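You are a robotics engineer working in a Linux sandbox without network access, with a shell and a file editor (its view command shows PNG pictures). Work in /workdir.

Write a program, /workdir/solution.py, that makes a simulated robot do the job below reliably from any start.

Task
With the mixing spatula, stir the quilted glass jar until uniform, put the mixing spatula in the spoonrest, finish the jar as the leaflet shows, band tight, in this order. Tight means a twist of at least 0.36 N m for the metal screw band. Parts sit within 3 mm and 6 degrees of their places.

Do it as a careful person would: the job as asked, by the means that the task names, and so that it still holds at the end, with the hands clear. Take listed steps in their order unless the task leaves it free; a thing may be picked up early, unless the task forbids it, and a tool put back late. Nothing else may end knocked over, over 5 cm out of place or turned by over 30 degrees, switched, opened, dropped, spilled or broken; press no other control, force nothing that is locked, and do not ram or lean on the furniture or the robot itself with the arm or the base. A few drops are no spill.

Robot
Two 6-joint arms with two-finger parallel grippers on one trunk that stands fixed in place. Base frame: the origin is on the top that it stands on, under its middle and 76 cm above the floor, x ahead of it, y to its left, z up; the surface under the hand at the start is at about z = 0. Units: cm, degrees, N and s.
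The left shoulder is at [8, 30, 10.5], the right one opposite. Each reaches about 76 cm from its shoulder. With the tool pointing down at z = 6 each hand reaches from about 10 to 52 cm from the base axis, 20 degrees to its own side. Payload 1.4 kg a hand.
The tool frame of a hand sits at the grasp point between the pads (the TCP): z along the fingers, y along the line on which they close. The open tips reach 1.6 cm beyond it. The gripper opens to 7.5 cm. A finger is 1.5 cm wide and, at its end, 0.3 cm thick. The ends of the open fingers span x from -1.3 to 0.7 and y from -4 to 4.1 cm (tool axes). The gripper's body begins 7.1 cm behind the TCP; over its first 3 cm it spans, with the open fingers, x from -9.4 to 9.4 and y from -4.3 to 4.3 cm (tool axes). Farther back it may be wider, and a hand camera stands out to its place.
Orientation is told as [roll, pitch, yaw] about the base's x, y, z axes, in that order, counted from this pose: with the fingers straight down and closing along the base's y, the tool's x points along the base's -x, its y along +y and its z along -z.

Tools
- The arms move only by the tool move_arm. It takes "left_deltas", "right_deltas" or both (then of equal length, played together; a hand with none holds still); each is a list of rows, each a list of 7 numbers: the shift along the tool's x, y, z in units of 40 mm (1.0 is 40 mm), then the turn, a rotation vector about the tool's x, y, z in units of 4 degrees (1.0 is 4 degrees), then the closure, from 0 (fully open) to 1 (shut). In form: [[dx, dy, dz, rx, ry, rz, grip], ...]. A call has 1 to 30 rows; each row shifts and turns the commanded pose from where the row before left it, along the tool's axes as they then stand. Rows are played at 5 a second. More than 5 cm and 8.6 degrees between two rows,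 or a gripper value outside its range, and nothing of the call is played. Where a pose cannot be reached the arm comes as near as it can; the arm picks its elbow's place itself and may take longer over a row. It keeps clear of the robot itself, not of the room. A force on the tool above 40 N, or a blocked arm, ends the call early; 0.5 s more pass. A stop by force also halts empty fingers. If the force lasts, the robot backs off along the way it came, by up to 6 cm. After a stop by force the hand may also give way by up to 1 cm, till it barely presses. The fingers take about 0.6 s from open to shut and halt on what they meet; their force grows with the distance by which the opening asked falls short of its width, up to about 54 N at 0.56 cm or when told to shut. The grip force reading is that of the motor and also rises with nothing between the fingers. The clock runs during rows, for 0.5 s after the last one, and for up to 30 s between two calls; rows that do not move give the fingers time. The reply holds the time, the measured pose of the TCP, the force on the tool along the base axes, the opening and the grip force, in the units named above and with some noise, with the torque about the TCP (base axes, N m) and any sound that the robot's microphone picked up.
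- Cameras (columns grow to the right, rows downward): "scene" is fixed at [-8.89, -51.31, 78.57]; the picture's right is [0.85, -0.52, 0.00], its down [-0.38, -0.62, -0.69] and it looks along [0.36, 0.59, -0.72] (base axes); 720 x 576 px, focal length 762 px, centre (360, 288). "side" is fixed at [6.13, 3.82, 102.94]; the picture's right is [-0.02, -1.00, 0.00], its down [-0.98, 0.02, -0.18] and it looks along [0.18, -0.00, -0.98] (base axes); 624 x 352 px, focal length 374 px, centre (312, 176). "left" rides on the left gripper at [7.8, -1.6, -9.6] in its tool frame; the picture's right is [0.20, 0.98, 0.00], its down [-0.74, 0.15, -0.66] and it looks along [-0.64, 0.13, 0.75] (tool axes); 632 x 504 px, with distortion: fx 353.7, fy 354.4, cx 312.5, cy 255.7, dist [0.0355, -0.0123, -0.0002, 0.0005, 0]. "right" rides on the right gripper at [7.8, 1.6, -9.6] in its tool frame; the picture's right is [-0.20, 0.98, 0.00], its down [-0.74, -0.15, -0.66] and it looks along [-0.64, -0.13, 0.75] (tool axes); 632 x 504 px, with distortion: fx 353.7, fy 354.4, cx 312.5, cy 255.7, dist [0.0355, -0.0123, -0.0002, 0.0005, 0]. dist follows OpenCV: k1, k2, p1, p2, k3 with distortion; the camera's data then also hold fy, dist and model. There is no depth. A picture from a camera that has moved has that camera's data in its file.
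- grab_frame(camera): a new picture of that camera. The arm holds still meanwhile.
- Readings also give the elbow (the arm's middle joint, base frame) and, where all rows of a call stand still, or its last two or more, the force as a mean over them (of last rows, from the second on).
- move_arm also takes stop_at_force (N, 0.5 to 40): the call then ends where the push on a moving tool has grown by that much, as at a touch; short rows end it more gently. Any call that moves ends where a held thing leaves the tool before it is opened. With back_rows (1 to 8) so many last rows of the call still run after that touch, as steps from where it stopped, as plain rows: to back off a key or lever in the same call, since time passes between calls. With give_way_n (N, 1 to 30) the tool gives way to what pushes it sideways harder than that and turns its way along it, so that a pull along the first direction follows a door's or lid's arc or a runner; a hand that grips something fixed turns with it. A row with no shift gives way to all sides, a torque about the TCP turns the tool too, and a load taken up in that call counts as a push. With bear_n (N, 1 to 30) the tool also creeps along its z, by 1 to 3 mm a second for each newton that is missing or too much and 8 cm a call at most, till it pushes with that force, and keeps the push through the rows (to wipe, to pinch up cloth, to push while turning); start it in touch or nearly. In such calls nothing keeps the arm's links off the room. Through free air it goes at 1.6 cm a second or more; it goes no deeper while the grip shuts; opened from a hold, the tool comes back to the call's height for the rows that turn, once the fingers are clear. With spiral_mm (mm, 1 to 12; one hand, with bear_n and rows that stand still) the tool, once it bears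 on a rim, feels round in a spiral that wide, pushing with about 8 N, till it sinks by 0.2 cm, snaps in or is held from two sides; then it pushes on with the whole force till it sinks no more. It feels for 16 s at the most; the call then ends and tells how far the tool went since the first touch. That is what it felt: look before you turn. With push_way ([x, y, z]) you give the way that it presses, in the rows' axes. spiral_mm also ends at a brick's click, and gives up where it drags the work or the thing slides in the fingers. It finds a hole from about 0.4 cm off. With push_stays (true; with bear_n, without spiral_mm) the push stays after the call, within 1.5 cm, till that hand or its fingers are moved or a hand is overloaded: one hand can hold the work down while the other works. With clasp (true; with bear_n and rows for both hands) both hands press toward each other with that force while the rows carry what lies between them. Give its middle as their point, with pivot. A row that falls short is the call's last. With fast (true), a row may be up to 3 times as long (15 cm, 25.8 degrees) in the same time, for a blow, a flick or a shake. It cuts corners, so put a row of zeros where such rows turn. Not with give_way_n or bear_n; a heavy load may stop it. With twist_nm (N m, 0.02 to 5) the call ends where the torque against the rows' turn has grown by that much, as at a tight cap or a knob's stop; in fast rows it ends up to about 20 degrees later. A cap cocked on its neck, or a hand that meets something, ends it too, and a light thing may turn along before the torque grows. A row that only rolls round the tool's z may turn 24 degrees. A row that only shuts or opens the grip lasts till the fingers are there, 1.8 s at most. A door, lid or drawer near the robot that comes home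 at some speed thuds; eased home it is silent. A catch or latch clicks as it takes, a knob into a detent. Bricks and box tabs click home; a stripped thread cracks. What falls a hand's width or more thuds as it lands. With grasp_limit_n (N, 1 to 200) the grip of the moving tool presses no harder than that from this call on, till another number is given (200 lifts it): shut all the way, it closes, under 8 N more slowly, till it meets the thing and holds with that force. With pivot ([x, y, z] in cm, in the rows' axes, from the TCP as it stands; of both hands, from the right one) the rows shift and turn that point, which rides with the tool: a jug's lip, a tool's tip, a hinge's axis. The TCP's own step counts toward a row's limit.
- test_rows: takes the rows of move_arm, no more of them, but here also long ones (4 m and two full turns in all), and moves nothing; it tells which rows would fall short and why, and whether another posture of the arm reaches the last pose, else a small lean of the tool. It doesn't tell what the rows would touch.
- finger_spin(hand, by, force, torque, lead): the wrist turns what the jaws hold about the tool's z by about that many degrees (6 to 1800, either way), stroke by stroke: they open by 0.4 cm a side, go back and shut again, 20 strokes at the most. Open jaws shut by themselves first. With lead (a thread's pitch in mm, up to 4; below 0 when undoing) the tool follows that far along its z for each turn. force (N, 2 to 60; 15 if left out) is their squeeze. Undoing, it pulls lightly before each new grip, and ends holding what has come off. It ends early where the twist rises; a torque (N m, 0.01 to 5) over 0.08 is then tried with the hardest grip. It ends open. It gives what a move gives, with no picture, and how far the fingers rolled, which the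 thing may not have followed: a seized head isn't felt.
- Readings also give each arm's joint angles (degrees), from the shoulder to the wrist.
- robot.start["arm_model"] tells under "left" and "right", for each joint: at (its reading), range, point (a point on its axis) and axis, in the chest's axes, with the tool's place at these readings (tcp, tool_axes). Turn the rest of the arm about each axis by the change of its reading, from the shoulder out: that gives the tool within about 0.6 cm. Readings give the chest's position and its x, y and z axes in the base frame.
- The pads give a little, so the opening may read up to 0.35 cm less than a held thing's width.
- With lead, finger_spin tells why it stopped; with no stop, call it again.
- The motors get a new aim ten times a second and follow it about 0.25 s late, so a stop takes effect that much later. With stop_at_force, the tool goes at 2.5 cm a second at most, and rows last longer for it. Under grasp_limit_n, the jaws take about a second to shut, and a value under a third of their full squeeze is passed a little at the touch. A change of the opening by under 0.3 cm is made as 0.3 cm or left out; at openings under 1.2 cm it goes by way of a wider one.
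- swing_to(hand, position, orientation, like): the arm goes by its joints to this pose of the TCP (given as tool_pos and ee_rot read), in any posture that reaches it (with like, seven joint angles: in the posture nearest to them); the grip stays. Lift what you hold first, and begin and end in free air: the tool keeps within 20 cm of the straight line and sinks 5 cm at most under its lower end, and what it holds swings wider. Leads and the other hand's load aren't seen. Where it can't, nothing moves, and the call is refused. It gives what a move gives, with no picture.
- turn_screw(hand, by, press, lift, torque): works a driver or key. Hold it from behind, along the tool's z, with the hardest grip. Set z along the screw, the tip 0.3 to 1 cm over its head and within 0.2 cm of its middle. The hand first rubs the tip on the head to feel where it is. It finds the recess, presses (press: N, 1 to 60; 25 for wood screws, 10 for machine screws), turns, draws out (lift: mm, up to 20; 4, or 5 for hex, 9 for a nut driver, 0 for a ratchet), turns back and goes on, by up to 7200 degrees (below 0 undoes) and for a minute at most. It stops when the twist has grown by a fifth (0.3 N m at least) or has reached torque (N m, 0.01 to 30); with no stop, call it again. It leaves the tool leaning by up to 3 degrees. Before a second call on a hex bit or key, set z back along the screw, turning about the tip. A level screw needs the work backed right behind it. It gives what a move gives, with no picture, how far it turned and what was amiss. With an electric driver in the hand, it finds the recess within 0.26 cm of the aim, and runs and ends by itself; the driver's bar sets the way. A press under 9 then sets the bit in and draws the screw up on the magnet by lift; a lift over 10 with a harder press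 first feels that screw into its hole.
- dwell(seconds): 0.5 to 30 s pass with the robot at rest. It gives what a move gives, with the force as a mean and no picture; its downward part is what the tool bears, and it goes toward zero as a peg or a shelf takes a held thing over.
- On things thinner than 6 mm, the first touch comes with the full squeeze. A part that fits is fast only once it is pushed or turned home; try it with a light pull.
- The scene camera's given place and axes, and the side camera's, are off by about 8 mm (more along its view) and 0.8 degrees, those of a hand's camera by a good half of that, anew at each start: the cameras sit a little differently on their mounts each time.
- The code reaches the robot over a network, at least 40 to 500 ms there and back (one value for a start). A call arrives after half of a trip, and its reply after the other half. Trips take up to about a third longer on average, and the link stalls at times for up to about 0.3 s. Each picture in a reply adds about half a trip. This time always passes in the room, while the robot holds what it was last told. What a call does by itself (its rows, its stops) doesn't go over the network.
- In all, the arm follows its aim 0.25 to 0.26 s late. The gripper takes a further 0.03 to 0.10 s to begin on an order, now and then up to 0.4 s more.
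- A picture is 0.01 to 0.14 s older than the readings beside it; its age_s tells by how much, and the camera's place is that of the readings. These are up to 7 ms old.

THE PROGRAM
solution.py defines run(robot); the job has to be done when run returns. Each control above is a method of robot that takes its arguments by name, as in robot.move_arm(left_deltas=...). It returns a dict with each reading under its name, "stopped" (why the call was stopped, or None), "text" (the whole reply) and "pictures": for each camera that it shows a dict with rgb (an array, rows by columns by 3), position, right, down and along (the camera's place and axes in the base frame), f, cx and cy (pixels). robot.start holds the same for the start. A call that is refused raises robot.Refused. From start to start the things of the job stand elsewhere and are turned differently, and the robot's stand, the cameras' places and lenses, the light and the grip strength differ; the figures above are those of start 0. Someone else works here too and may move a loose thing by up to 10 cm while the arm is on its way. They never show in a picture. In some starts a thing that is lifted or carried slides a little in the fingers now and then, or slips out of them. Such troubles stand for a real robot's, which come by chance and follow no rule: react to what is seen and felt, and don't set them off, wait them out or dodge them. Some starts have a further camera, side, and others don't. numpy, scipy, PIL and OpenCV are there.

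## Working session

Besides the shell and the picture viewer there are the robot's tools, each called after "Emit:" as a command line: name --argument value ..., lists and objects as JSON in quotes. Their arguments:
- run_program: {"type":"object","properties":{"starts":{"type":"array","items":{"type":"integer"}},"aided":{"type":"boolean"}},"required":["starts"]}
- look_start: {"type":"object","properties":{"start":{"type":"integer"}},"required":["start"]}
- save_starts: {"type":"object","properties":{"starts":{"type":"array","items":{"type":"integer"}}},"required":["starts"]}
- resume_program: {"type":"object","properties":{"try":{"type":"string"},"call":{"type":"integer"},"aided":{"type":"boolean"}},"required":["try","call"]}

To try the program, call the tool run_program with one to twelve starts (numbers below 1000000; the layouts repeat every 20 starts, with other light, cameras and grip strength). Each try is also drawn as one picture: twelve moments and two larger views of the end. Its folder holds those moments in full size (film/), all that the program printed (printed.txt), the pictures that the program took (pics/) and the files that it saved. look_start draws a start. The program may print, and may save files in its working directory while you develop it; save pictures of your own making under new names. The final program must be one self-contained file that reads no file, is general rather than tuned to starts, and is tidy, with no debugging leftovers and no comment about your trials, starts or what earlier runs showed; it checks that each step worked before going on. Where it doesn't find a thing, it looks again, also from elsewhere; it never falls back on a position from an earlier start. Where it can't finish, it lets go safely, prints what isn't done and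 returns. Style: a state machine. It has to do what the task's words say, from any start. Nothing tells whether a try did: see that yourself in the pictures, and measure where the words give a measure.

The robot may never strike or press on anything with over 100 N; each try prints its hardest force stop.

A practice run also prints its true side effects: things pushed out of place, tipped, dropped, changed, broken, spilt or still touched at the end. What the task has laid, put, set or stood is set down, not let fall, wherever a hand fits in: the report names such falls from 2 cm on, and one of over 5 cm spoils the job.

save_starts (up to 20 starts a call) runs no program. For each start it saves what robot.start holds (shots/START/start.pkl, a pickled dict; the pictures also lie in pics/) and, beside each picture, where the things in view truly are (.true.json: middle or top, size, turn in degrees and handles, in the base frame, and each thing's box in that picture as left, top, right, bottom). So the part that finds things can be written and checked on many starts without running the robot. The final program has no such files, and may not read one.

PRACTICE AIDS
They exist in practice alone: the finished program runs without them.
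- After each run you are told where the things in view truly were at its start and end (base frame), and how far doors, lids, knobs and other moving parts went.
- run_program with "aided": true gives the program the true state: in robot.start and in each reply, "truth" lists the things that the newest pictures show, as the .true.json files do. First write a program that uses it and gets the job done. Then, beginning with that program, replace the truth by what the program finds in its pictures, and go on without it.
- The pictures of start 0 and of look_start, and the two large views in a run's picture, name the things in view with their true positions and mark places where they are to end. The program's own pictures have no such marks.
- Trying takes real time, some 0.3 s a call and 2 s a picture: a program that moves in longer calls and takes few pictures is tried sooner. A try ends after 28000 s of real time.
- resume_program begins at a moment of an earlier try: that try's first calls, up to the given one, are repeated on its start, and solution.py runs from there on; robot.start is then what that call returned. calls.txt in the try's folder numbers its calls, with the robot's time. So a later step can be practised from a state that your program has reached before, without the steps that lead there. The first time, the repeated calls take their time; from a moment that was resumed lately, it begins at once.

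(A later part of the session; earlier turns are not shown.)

```bash
cd /workdir && cat src/h_stir.py src/i_close.py src/j_dress.py src/k_machine.py
```

```text
# ---------------------------------------------------------------- stirring

TURNS = 6                            # each way, in a round
ROUNDS = (3, 6)                      # at least and at most


def take_spatula(bench, thing):
    """Take the spatula by its end; where that lies too near the robot, move it out first."""
    def handy(place):
        tool = place @ pose(-0.7 * X) @ Spatula.grasp
        return (arm.margin(tool, shifted(tool, 4 * Z)) > 3 and bench.room_for(arm, Spatula, tool)[0] > 1
                and arm.may_go(shifted(tool, 4 * Z), tool))

    def bare(place):
        line = apply(place, np.linspace(-Spatula.tip, Spatula.tip, 12))
        gaps = [other.distance(frame, line).min() for other, frame in bench.places.items()
                if other is not Spatula]
        return min(*gaps, *Spatula.distance(place, bench.clutter)) > 2

    arm = bench.right
    if not arm.held and not handy(bench.place(Spatula)):
        lying = bench.places[Spatula]
        spots = [level((x, y, lying[2, 3]), yaw)
                 for x in range(23, 34, 2) for y in range(-24, 0, 2) for yaw in range(-20, 21, 10)]
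        spots.sort(key=lambda spot: apart(spot, lying) + gap(spot, lying)[1] / 8)
        spot = next((spot for spot in spots if bare(spot) and handy(spot)), None)
        require(spot is not None, "there is no room to take the spatula by its end")
        pick_up(bench, Spatula, Spatula.middle_grasps)
        bench.origins[Spatula] = spot
        put_back(bench, arm)
    take(bench, Spatula)


def side_views(bench):
    """Two pictures of the jar from the side, by the left hand."""
    arm, jar = bench.left, bench.place(Jar)
    yaws = arm.bearing_of(jar) + np.array([27, -33])
    postures = [arm.posture(pose(jar[:3, 3] + 13 * Z - 12 * direction(yaw), hand_turn(yaw, 33)))
                for yaw in yaws]
    views = []
    for posture in sorted(postures, key=lambda posture: np.abs(posture - arm.goal).max()):
        arm.travel(posture)
        views.append(arm.look())
    bench.measure_jar(views)
    return views


def upright_spatula(bench, height):
    """The hand's pose that holds the spatula on the jar's axis, its tip at a height."""
    arm, jar = bench.right, bench.places[Jar]
    rotation = turn((arm.bearing_of(jar) - 120) * Z) @ turn(90 * Y)
    return pose(jar[:3, 3] + height * Z, rotation) @ pose(-Spatula.tip) @ inverse(arm.hold)


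def tint(views, jar):
    """How much browner the top of the jar's contents is than their bottom."""
    layers = np.zeros(2)
    for view in views:
        across = unit(np.cross(view.camera[:3, 3] - jar[:3, 3], Z))
        for k, heights in enumerate((np.arange(0.5, 2.5, 0.1), np.arange(4.5, 6.5, 0.1))):
            points = np.arange(-2, 2, 0.1)[:, None, None] * across + heights[:, None] * Z
            red, _, blue = sample(view.rgb, view.project(jar[:3, 3] + points)).mean((0, 1))
            layers[k] += np.log(red / blue) / len(views)
    return layers[1] - layers[0]


def blended(tints):
    """Whether the stirring is done: another round has changed nothing."""
    rounds = len(tints) - 1
    return rounds >= ROUNDS[1] or (rounds >= ROUNDS[0] and tints[-2] - tints[-1] < 0.02)


def stir(bench, thing):
    """Stir in rounds, both ways and along the wall, looking at the jar after each."""
    arm = bench.right
    while not blended(bench.blends):
        bench.place(Jar)
        arm.travel(bench.overhand(upright_spatula(bench, 12)))
        views = side_views(bench)
        bench.blends[bench.rounds:] = [tint(views, bench.places[Jar])]
        bench.measure_held(arm, views, (0.4, 0.3, 0.5, 0, 4, 2))
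        if blended(bench.blends):
            break
        arm.move(upright_spatula(bench, 11.5), speed=5)
        bench.measure_jar([views[0], bench.left.look()])
        centre = upright_spatula(bench, 1.2)
        arm.move(centre, speed=4)
        angles = np.radians(np.arange(0, 360 * TURNS + 1, 20))
        ramp = np.minimum(1, np.minimum(angles, angles[::-1]) / 2)
        for way in (1, -1):
            path = ramp[:, None] * np.c_[0 * angles, 1.1 * np.cos(angles), way * 1.75 * np.sin(angles)]
            arm.follow([shifted(centre, (centre @ arm.hold)[:3, :3] @ point) for point in path])
        bench.rounds += 1
        arm.move(upright_spatula(bench, 12), speed=4)


def lay_spatula(bench, thing):
    """Lay the spatula along the middle of the spoonrest."""
    arm = bench.right
    bench.park(bench.left)
    bench.place(Spoonrest)
    floor = pose(0.65 * Z)
    grasp = bench.best_grasp(arm, Spoonrest, [floor @ inverse(arm.hold)])
    arm.travel(arm.posture(over(arm, bench.places[Spoonrest] @ grasp, 6)))
    view = arm.look()
    rest = bench.measure(Spoonrest, [view])
    bench.measure_held(arm, [view], (0.3, 0.1, 0.2, 0, 2, 1))
    lying = inverse(rest) @ set_down(bench, arm, rest @ floor)
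    ends = apply(lying, [Spatula.tip, -Spatula.tip])
    require((np.abs(ends[:, :2]) < (10.2, 2.6)).all(), "the spatula is not inside the spoonrest")


# ---------------------------------------------------------------- lid and band

TIGHT = 0.55                         # the 0.36 asked for, and what the readings may be off by


def come_to_jar(bench, yaw, aside, spread):
    """Carry the left hand's load beside the jar, and measure both from there."""
    arm, jar = bench.left, bench.place(Jar)
    arm.travel(arm.posture(level(jar[:3, 3] + 13 * Z + aside, yaw) @ arm.held.grasp))
    views = [arm.look()]
    bench.measure_held(arm, views, spread)
    return bench.measure_jar(views)


def lay_lid(bench, thing):
    """Lay the lid on the jar's rim."""
    arm = bench.left
    bench.park(bench.right)
    yaw = arm.bearing_of(bench.place(Jar)) + 45
    jar = come_to_jar(bench, yaw, 7 * direction(yaw + 65), (0.3, 0.1, 0.2, 2, 4, 0))
    place = level(jar[:3, 3] + Lid.seat * Z, yaw)
    arm.move(shifted(place, 2.5 * Z) @ inverse(arm.hold), speed=6)
    arm.land(shifted(place, 0.5 * Z) @ inverse(arm.hold), 1.2, arm.hold[:3, 3])
    bench.places[Lid] = place
    let_go(arm, FULL_OPENING, 2)
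    require(apart(bench.measure(Lid, [arm.look()]), place) < 0.8, "the lid is not on the jar")
    bench.crown = Lid


def centre_lid(bench, thing):
    """Close the fingers lightly on lid and neck together, from two sides."""
    arm = bench.left
    for angle in (45, -45):
        jar = bench.place(Jar)
        rotation = hand_turn(arm.bearing_of(jar) + angle)
        arm.preset()
        arm.travel(arm.posture(tips_at(jar[:3, 3] + 12.4 * Z, rotation)))
        lid = bench.measure_jar([arm.look()])
        short = arm.land(tips_at(lid[:3, 3] - 1.25 * Z, rotation), 2)
        require(short < 0.6, "the fingers did not get down beside the lid")
        arm.shut(10)
        flush = abs(arm.opening - Lid.width) < 0.2
        let_go(arm, FULL_OPENING, 3)
        require(flush, "the lid does not lie flush with the neck")


def start_band(bench, thing):
    """Put the band over the lid and start it on its thread; the push keeps the jar still."""
    arm = bench.left
    bench.park(bench.right)
    yaw = arm.bearing_of(bench.place(Jar)) + 85
    lid = come_to_jar(bench, yaw, 7 * direction(yaw + 55), (0.3, 0.1, 0.2, 2, 3, 0))
    depth = hook(arm, level(lid[:3, 3], yaw), 3.45, 15)
    require(depth > 0.35, "the band did not go over the lid")
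    arm.press(15, arm.hold[:3, 3])
    start = np.r_[lid[:2, 3], (arm.pose @ arm.hold)[2, 3]]
    arm.move(*[level(start - Band.pitch * angle / 360 * Z, yaw - angle) @ inverse(arm.hold)
               for angle in (50, 100, 150)], speed=8, still=1)
    bench.crown = Band
    let_go(arm, FULL_OPENING, 3)


def band_grip(band, yaw, back=0.0):
    """The left hand's pose on the band from the side."""
    return pose(band[:3, 3] + Z - back * direction(yaw), hand_turn(yaw, 68)) @ pose(-0.8 * Z)


def hold_jar(bench, yaw):
    """Take the jar's body in the right hand, which points along yaw."""
    def tool(back, up=0.0):
        place = bench.places[Jar][:3, 3] + (5.4 + up) * Z - (1.3 + back) * direction(yaw)
        return pose(place, hand_turn(yaw - 180, -48))

    arm = bench.right
    arm.preset()
    arm.travel(bench.overhand(tool(6, 7)))
    bench.measure_jar([arm.look()])
    arm.move(tool(4), speed=8)
    arm.move(tool(0), speed=4)
    arm.shut(54)
    require(abs(arm.opening - Jar.width) < 0.35, "the right hand missed the jar")


def twist_band(bench, band, yaw):
    """One stroke on the band, in shorter steps as it gets tight; gives the twist reached."""
    left, right = bench.arms
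    left.move(band_grip(band, yaw, 3), speed=10)
    left.move(band_grip(band, yaw), speed=3)
    left.shut(54)
    require(abs(left.opening - Band.width) < 0.2, "the left hand missed the band")
    angle = twist = 0.0
    while angle < 65 and twist < TIGHT:
        angle += 13 if twist < 0.2 else 4
        left.move(band_grip(band, yaw - angle), speed=4, still=2)
        twist = (left.torque[2] - right.torque[2]) / 2
    left.open()
    left.move(band_grip(band, yaw - angle, 3), speed=4)
    return twist


def tighten_band(bench, thing):
    """Hold the jar with one hand and turn the band with the other till it is tight."""
    left, right = bench.arms
    jar = bench.place(Jar)
    yaw = right.bearing_of(jar) + 63
    left.preset()
    left.travel(left.posture(shifted(band_grip(jar, yaw - 146, 6), (Band.seat + 6) * Z)))
    hold_jar(bench, yaw)
    band = bench.measure_jar([left.look()])
    for _ in range(12):
        twist = twist_band(bench, band, yaw - 146)
        if twist >= TIGHT:
            break
    left.shift(4 * Z - 3 * left.pose[:3, 2], speed=8)
    right.open()
    right.shift(-6 * direction(yaw), speed=4)
    require(twist >= TIGHT, "the band does not get tight")


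# ---------------------------------------------------------------- the label

def label_grip(frame, x, z, pitch, y=0.0, width=0.0):
    """The pose of a hand that closes on a label's faces, its lower fingertip at x, y, z."""
    rotation = turn(pitch * Y) @ hand_turn(5, 90) @ turn(90 * Z)
    return frame @ tips_at((x, y, z), rotation) @ pose(Y * width / 2)


def hold_board(bench):
    """Press the board down with the right hand's fingertips, inside the collar."""
    def tool(height):
        return tips_at(bench.places[Collar][:3, 3] + height * Z, hand_turn(110, 40))

    arm = bench.right
    arm.preset(0)
    arm.travel(arm.posture(shifted(tool(6), -3 * Y)))
    bench.measure(Collar, [arm.look()])
    arm.move(tool(2.5), tool(0.3), speed=5)
    arm.dip(0.7)
    arm.press(18)


def take_label(bench, thing):
    """Pinch the label's free edge and peel it off its block."""
    left, right = bench.arms
    if left.held is Label:
        return
    bench.place(Collar)
    label = bench.places[Label] = pose(bench.place(Label)[:3, 3], bench.place(Board)[:3, :3])
    left.preset(3)
    left.travel(left.posture(label_grip(label, -4, 2.5, 50, width=3), np.array([0, 0, 130, -20, 90, 90])))
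    hold_board(bench)
    label = bench.measure(Label, [left.look()])
    under = [(-3.2, 1), (-3.2, -1.05), (-1.55, -1.05), (-0.9, 0.35)]
    left.move(*[label_grip(label, x, z, 50, width=3) for x, z in under], speed=3, still=1)
    left.one_sided((2.5, 2, 1.5, 1, 0.5, 0, 0, 0), -1, grasp_limit_n=54)
    bench.label_aside = apply(inverse(label) @ left.pose, TIP)[1]
    peel = [(-0.6, 0.8, 95), (1.4, 2.5, 95), (1.8, 3.6, 88)]
    left.move(*[label_grip(label, *step) for step in peel], speed=2, still=2)
    bench.rig.feel()
    if left.force[2] < -3:
        left.open(3)
        raise StepFailed("the label does not come off its block")
    left.move(label_grip(label, 1, 4.5, 80), label_grip(label, -0.5, 9, 45))
    left.held, left.hold = Label, inverse(left.pose) @ pose(apply(left.pose, TIP), label[:3, :3])
    bench.origins[Label] = label
    right.press(0)
    right.shift(4 * Z)


def stick_label(bench, thing):
    """Set the label's far edge on the lid, lay the rest down and press it on."""
    arm = bench.left
    bench.watch()
    bench.measure_jar([bench.right.look()])
    top = level(bench.places[Jar][:3, 3] + Label.seat * Z)
    arm.travel(arm.posture(label_grip(top, -1.4, 2.5, 45, bench.label_aside), arm.goal), still=2)
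    for height in (0.9, 0.5):
        band, views = bench.both_views()
        top = level(band[:3, 3] + (Label.seat - Band.seat) * Z)
        guess = pose(apply(arm.pose, TIP), turn(12 * Y)) @ pose((1.4, -bench.label_aside, -0.15))
        label, share = fit_edges(Label.front, guess, views[1:], (0.25, 0.08, 0.08, 4, 8, 0))
        if share < 0.6:
            arm.held = None
            raise StepFailed("the label is not in the hand")
        edge = apply(label, 2.4 * X)
        point = apply(inverse(arm.pose), edge)
        tool = shifted(arm.pose, apply(top, (2.35, 0, height)) - edge)
        arm.move(tool, speed=2)
        arm.settle(tool, point)
    arm.dip(apply(arm.pose, TIP)[2] - top[2, 3] - 0.35)
    x, y, _ = apply(inverse(top) @ arm.pose, TIP)
    arm.held = None
    arm.move(label_grip(top, x + 0.3, 0.1, 85, y), speed=3, still=1)
    arm.dip(0.3)
    arm.press(5)
    arm.one_sided((0.4, 0.8, 0.8, 1.2, 1.6, 1.6, 1.6), 1)
    let_go(arm, 1.6, 1.5)


def smooth_label(bench, thing):
    """Dab the label down, and see that it lies in the middle of the lid."""
    arm, jar = bench.left, bench.place(Jar)
    top = level(jar[:3, 3] + Label.seat * Z)
    arm.preset(0)
    for x in (-1.7, 0.7):
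        arm.move(label_grip(top, x, 1.2, 75), label_grip(top, x, 0.3, 75), speed=4)
        arm.dip(0.6)
        arm.press(6)
        let_go(arm, 0, 1.5)
    bench.park(arm)
    view = bench.right.look()
    band = bench.measure_jar([view])
    bench.places[Label] = shifted(band, (Label.seat - Band.seat) * Z)
    require(apart(bench.measure(Label, [view], 0.2), band) < 0.35, "the label is off the middle")


# ---------------------------------------------------------------- collar, scoop and vial

def fit_collar(bench, thing):
    """Put the collar over the band, its ears to the left and the right."""
    arm = bench.left
    bench.watch()
    band = come_to_jar(bench, 0, -4.5 * Y, (0.3, 0.3, 0.2, 4, 1, 5))
    depth = hook(arm, level(band[:3, 3] + Band.size[2] * Z, 90), 3.7, 10, -90)
    require(depth > 0.45, "the collar did not go over the band")
    bench.crown, bench.places[Jar] = Collar, level(bench.places[Jar][:3, 3])
    let_go(arm, Collar.room, 2.5)


def seat_collar(bench, thing):
    """Press the collar home with the open fingers."""
    arm, jar = bench.left, bench.place(Jar)
    tool = tips_at(jar[:3, 3] + (Collar.seat + 1.8) * Z, hand_turn(-80, 13))
    arm.preset(6.6)
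    arm.travel(arm.posture(shifted(tool, 1.5 * Z)))
    collar = bench.measure_jar([arm.look()])
    arm.move(tips_at(collar[:3, 3] + 1.8 * Z, tool[:3, :3]), speed=4)
    arm.dip(0.6)
    arm.press(22)
    let_go(arm, 6.6, 2.5)
    collar = bench.measure_jar([arm.look()])
    require(abs(yaw_of(collar)) < 6, "the collar is askew")


def stand_in_ear(bench, thing):
    """Stand the scoop or the vial in its ear of the collar, watched by both cameras."""
    def aim():
        collar, views = bench.both_views()
        bench.measure_held(arm, views, (0.2, 0.2, 0.15, 2, 4, 0), STEM + thing.edges[:1])
        return collar @ pose(ear)

    arm, ear = bench.left, np.array([0, thing.ear, Collar.size[2]])
    bench.watch()
    hole = shifted(bench.place(Jar), Collar.seat * Z) @ pose(ear)
    arm.travel(arm.posture(shifted(hole @ inverse(arm.hold), 1.2 * Z)), still=2)
    for _ in range(3):
        hole = aim()
        if apart(hole, arm.pose @ arm.hold) < 0.09 and tilt_of(arm.pose @ arm.hold) < 3:
            break
        tool = shifted(hole @ inverse(arm.hold), 0.5 * Z)
        arm.move(tool, speed=2)
        arm.settle(tool, arm.hold[:3, 3])
    arm.dip((arm.pose @ arm.hold)[2, 3] - hole[2, 3] + 0.7, arm.hold[:3, 3])
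    require((arm.pose @ arm.hold)[2, 3] < hole[2, 3] - 0.35, f"the {thing.name} missed its hole")
    arm.move(shifted(hole @ inverse(arm.hold), -thing.stem * Z), speed=2, still=1)
    let_go(arm, thing.room, 4.5)
    view = arm.look()
    bench.places[thing] = seat = bench.measure_jar([view]) @ pose(ear - thing.stem * Z)
    require(gap(bench.measure(thing, [view], 0.2), seat)[0] < 0.6, f"the {thing.name} is not home")


# ---------------------------------------------------------------- the state machine

TRIES = 4

# state: (step, its thing, the state to go to if it fails); if it works, the next one follows.
STATES = {
    "survey the table": (lambda bench, thing: bench.survey(), None, "survey the table"),
    "take the spatula": (take_spatula, Spatula, "take the spatula"),
    "stir": (stir, Spatula, "take the spatula"),
    "lay the spatula in the spoonrest": (lay_spatula, Spatula, "take the spatula"),
    "take the lid": (take, Lid, "take the lid"),
    "lay the lid on": (lay_lid, Lid, "take the lid"),
    "centre the lid": (centre_lid, Lid, "centre the lid"),
    "take the band": (take, Band, "take the band"),
    "start the band": (start_band, Band, "take the band"),
    "tighten the band": (tighten_band, Band, "tighten the band"),
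    "take the label": (take_label, Label, "take the label"),
    "stick the label on": (stick_label, Label, "take the label"),
    "smooth the label": (smooth_label, Label, "smooth the label"),
    "take the collar": (take, Collar, "take the collar"),
    "fit the collar": (fit_collar, Collar, "take the collar"),
    "seat the collar": (seat_collar, Collar, "seat the collar"),
    "take the scoop": (take, Scoop, "take the scoop"),
    "stand the scoop in its ear": (stand_in_ear, Scoop, "take the scoop"),
    "take the vial": (take, Vial, "take the vial"),
    "stand the vial in its ear": (stand_in_ear, Vial, "take the vial"),
}
ORDER = [*STATES, "done"]


def attempt(action, *arguments):
    """Whether an action worked; if not, say why."""
    try:
        action(*arguments)
    except StepFailed as failure:
        print(f"  {failure}")
        return False
    return True


def work(bench, state):
    """Run the states from one on; gives the state at which it ends."""
    failures = dict.fromkeys(STATES, 0)
    while state != "done":
        step, thing, fallback = STATES[state]
        if attempt(step, bench, thing):
            state = ORDER[ORDER.index(state) + 1]
            continue
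        for arm in bench.arms:
            attempt(back_away, arm)
        failures[state] += 1
        if failures[state] == TRIES:
            break
        state = fallback
    return state


def finish(bench, state):
    for arm in bench.arms:
        if arm.held:
            attempt(put_back, bench, arm)
        attempt(bench.park, arm)
    if state == "done":
        print("The jar is finished.")
    else:
        print("Not done:", "; ".join(ORDER[ORDER.index(state):-1]))


def run(robot):
    bench = Bench(robot)
    finish(bench, work(bench, ORDER[0]))
```

```bash
cd /workdir && cat wrap.py tmp/full.py ed.py pl.sh; echo ------; cat peel.py; echo ------; cat stirlab.py; echo; echo -----
```

```text
"""instrumented run of the state machine"""
from meas import *
import copy
KEY={'jar':'quilted','lid':'flat metal','band':'screw band','label':'scrub label','collar':'collar','scoop':'scoop','vial':'vial','spatula':'spatula','spoonrest':'spoonrest','board':'board'}
def short(n): return next((k for k,v in KEY.items() if v in n),n)
def go(robot,resume=None,until=None,scene=True,skip=(),edit=None):
    if resume:
        d=load(resume,robot);bench=d['bench'];R=bench.rig.robot;state=d['state']
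    else: R=Proxy(robot);bench=Bench(R);state=ORDER[0]
    was={};fits=[];views={};cnt=[0]
    def moved(name=None,kw=None,rep=None):
        for n,t in R.truth.items():
            if n=='lid' or any(a.held and KEY[a.held.name] in n for a in bench.arms): continue
            c=np.array(t.get('centre',t.get('top')));now=(c,t.get('tilt',0),t.get('yaw',0))
            if n in was and np.linalg.norm(c-was[n][0])<.25 and abs(now[1]-was[n][1])<3 and abs(wrap(now[2]-was[n][2]))<4: continue
            if n in was: log('      ~',R.n,short(n),c,'y%d t%d'%(now[2],now[1]))
            was[n]=now
    moved();R.hook=moved
    look=Arm.look
    def look2(a):
        v=look(a);v.n=R.n;v.side=a.side;views[v.n]=v;return v
    Arm.look=look2
    fe=core.fit_edges
    def fe2(edges,guess,vs,spread,*a,**k):
        F,q=fe(edges,guess,vs,spread,*a,**k);fr=sys._getframe(1);th=fr.f_locals.get('thing') or getattr(fr.f_locals.get('arm'),'held',None)
        name=th.name if th else '?';t=R.T(KEY.get(name,'?'));c=t.get('centre',t.get('top'))
        fits.append(dict(name=name,by=fr.f_code.co_name,edges=edges,guess=guess,F=F,q=q,spread=spread,views=[v.n for v in vs],truth=t))
        if fr.f_code.co_name!='find': log('   fit',len(fits)-1,name,fr.f_code.co_name[7:],[v.side[0]+str(v.n) for v in vs],F[:3,3],'y%.0f t%.0f q%.2f'%(yaw_of(F),tilt_of(F),q),'d%.2f'%gap(F,guess)[0],'T',c,t.get('tilt') or '')
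        return F,q
    core.fit_edges=fe2
    fd=Survey.find
    def fd2(s,th,*a,**k):
        F=fd(s,th,*a,**k);t=R.T(KEY.get(th.name,'?'));log('   find',th.name,None if F is None else '%s %d'%(F[:3,3],yaw_of(F)),'T',t.get('centre',t.get('top')),t['yaw']);return F
    Survey.find=fd2
    def traced(owner,name,fmt):
        f=getattr(owner,name)
        def g(*a,**k):
            r=f(*a,**k);log('  ',name,R.n,fmt(a,r));return r
        setattr(owner,name,g)
    traced(Arm,'shut',lambda a,r:'%s %s'%(a[0].opening,a[0].force.round(1)))
    traced(Arm,'one_sided',lambda a,r:a[0].opening)
    traced(Arm,'land',lambda a,r:apply(a[0].pose,TIP)-apply(a[1],TIP))
    traced(Rig,'feel',lambda a,r:(a[0].left.force,a[0].right.force))
    traced(core,'hook',lambda a,r:round(r,2));traced(core,'twist_band',lambda a,r:r)
    if hasattr(core,'tint'): traced(core,'tint',lambda a,r:round(r,3))
    class End(Exception): pass
    def wrapstep(name,f):
        def g(b,th):
            if name==until: raise End
            cnt[0]+=1;rig=b.rig;rig.robot=None;pickle.dump(dict(rig=rig,bench=b,n=R.n,truth=R.truth,state=name),open('c%d.pkl'%R.n,'wb'));rig.robot=R
            log('==',name,'call',R.n,'t',R.t,time.strftime('%T'))
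            if name in skip: return
            try: return f(b,th)
            except StepFailed as e: log('!!',name,R.n,e);print('!',name,R.n,end='');raise
            finally:
                if scene and name!=ORDER[0] and not name.startswith('take'): R.grab_frame(camera='scene')
        return g
    for k,v in list(STATES.items()): STATES[k]=(wrapstep(k,v[0]),)+v[1:]
    try:
        if edit: state=edit(bench) or state
        core.finish(bench,core.work(bench,state))
    except End: print('until',R.n)
    finally:
        log('end call',R.n,'t',R.t,time.strftime('%T'),'support',[a.support for a in bench.arms])
        out={}
        for n,v in views.items(): w=copy.copy(v);w.rgb=w.grey=None;out[n]=w
        pickle.dump(dict(fits=fits,views=out),open('fits.pkl','wb'))
def fits_of(run):
    d=pickle.load(open(f'/workdir/runs/{run}/fits.pkl','rb'))
    files={s:sorted(f for f in glob.glob(f'/workdir/runs/{run}/pics/*_{s}.png') if not os.path.basename(f).startswith('000_')) for s in('left','right')}
    for s in files:
        for v,f in zip([v for n,v in sorted(d['views'].items()) if v.side==s],files[s]): v.file=f
    class V(dict):
        def __getitem__(s,n):
            v=dict.__getitem__(s,n)
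            if v.rgb is None: v.rgb=cv2.imread(v.file)[:,:,::-1].copy();v.grey=cv2.cvtColor(v.rgb,cv2.COLOR_RGB2GRAY)
            return v
    return d['fits'],V(d['views'])

def show(run,ks,size=330,cols=4):
    fits,V=fits_of(run);ims=[]
    for k in ks:
        f=fits[k];ims+=[overlay(V[n],f['edges'],f['F'],size) for n in f['views'][:2]]
    montage(ims,cols,size)
import sys; sys.path.insert(0,'/workdir')
from wrap import *
def run(robot):
    core.TURNS=1;core.ROUNDS=(1,1)
    go(robot)
import glob
def ed(old,new):
    hit=[f for f in glob.glob('/workdir/src/*.py') if old in open(f).read()]
    assert len(hit)==1 and open(hit[0]).read().count(old)==1,(hit,old[:70])
    s=open(hit[0]).read();open(hit[0],'w').write(s.replace(old,new))
def redef(name,new):
    """replace a top-level def/class or a method by name"""
    import re
    for f in glob.glob('/workdir/src/*.py'):
        L=open(f).read().split('\n')
        for i,l in enumerate(L):
            m=re.match(r'( *)(def|class) %s\b'%name,l)
            if m:
                j=i+1
                while j<len(L) and (not L[j].strip() or len(L[j])-len(L[j].lstrip())>len(m[1])): j+=1
                if new:
                    while not L[j-1].strip(): j-=1
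                open(f,'w').write('\n'.join(L[:i]+(new.strip('\n').split('\n') if new else [])+L[j:]));return
    raise KeyError(name)
d=$(ls -d runs/* | tail -1); echo $d; grep -v '~\|feel' $d/log.txt | sed 's/scrub label//' | cut -c1-170; cp $d/m.png tmp/a.png
------
from wrap import *
YY=[-.8]
def pinch(bench):
    left,right=bench.arms
    label = bench.places[Label] = pose(bench.place(Label)[:3, 3], bench.place(Board)[:3, :3])
    left.preset(3)
    left.travel(left.posture(label_grip(label, -4, 2.5, 50, width=3), np.array([0, 0, 130, -20, 90, 90])))
    tool=lambda h:tips_at(bench.places[Collar][:3, 3]+1.4*Y + h * Z, hand_turn(100, 38))
    right.preset(0);right.travel(right.posture(shifted(tool(6), -3 * Y)))
    right.move(tool(2.5), tool(0.3), speed=5);right.dip(0.7);right.press(27)
    label = bench.measure(Label, [left.look()])
    under = [(-3.2, 1), (-3.2, -1.05), (-1.55, -1.05), (-1.2, 0.25)]
    left.move(*[label_grip(label, x, z, 50,YY[0], width=3) for x, z in under], speed=3, still=1)
    left.one_sided((2.5, 2, 1.5, 1, 0.5, 0, 0, 0), -1, grasp_limit_n=54)
def pull(bench,steps):
    left,right=bench.arms;label=bench.places[Label];ims=[];R=bench.rig.robot
    for s in steps:
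        T=label_grip(label,*s[:3],YY[0])
        if len(s)>3: p=apply(T,TIP);T=tips_at(p+(s[5] if len(s)>5 else 0)*Y,turn(s[4]*Z)@turn(s[3]*X)@T[:3,:3])
        left.move(T,speed=2,still=1);bench.rig.feel();v=left.look();ims.append(v.rgb[90:290,220:420].copy())
        log(s,'tip',apply(inverse(label)@left.pose,TIP),'F',left.force,'M',left.torque,'Fr',right.force.round(),R.say('scrub label'))
        montage(ims,6,210,'m.png')
        if R.T('board').get('tilt',0)>1 or np.linalg.norm(left.force)>14: break
def main(robot,steps,resume=None):
    STATES['take the label']=(lambda b,t:pinch(b),Label,'done')
    STATES['stick the label on']=(lambda b,t:pull(b,steps),Label,'done')
    go(robot,resume,until='smooth the label',skip=ORDER[1:10],scene=False)
------
from wrap import *
def tipT(R):
    t=R.T('spatula');return '%s t%s | jar %s y%s t%s'%(t['centre'],t.get('tilt'),R.T('quilted')['centre'],R.T('quilted')['yaw'],R.T('quilted').get('tilt'))
def lab(bench,pats):
    arm,L=bench.right,bench.left;R=bench.rig.robot;ims=[]
    arm.travel(bench.overhand(upright_spatula(bench, 12)))
    views = side_views(bench)
    bench.measure_held(arm, views, (0.4, 0.3, 0.5, 0, 4, 2))
    tip=apply(arm.hold,Spatula.tip);jar=bench.places[Jar]
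    st=lambda t:log(t,R.t,'tip',apply(arm.pose,tip)-jar[:3,3],'tilt',(arm.pose@arm.hold)[:2,0]*57.3,tipT(R),arm.force.round(1),time.strftime('%T'))
    yaw=L.bearing_of(jar)
    L.travel(L.posture(pose(jar[:3,3]+8*Z-7.5*direction(yaw),hand_turn(yaw,40))))
    def snap(): ims.append(upright(L.look(),jar[:2,3],3.5,(-1,12),40));montage(ims,5,280,'m.png')
    arm.move(upright_spatula(bench, 11.5), speed=5);st('over');snap()
    arm.move(upright_spatula(bench, 1.5), speed=4);st('in');q=arm.goal
    J=np.linalg.inv(np.radians(arm.levers(q,tip))[:3]);log(q,J)
    for rows,turns,way,a,b in pats:
        an=np.linspace(0,2*np.pi*turns,rows*turns+1);ramp=np.minimum(1,np.minimum(an,an[::-1])/3)
        P=ramp[:,None]*np.c_[0*an,a*np.cos(an),way*b*np.sin(an)]@(arm.true_pose(q)@arm.hold)[:3,:3].T
        arm.play(q+np.c_[P@J,0*P]);st((rows,turns,way,a,b));snap()
def main(robot,pats,resume):
    STATES['stir']=(lambda b,t:lab(b,pats),Spatula,'lay the spatula in the spoonrest')
    go(robot,resume,until='lay the spatula in the spoonrest',scene=False)

-----
```

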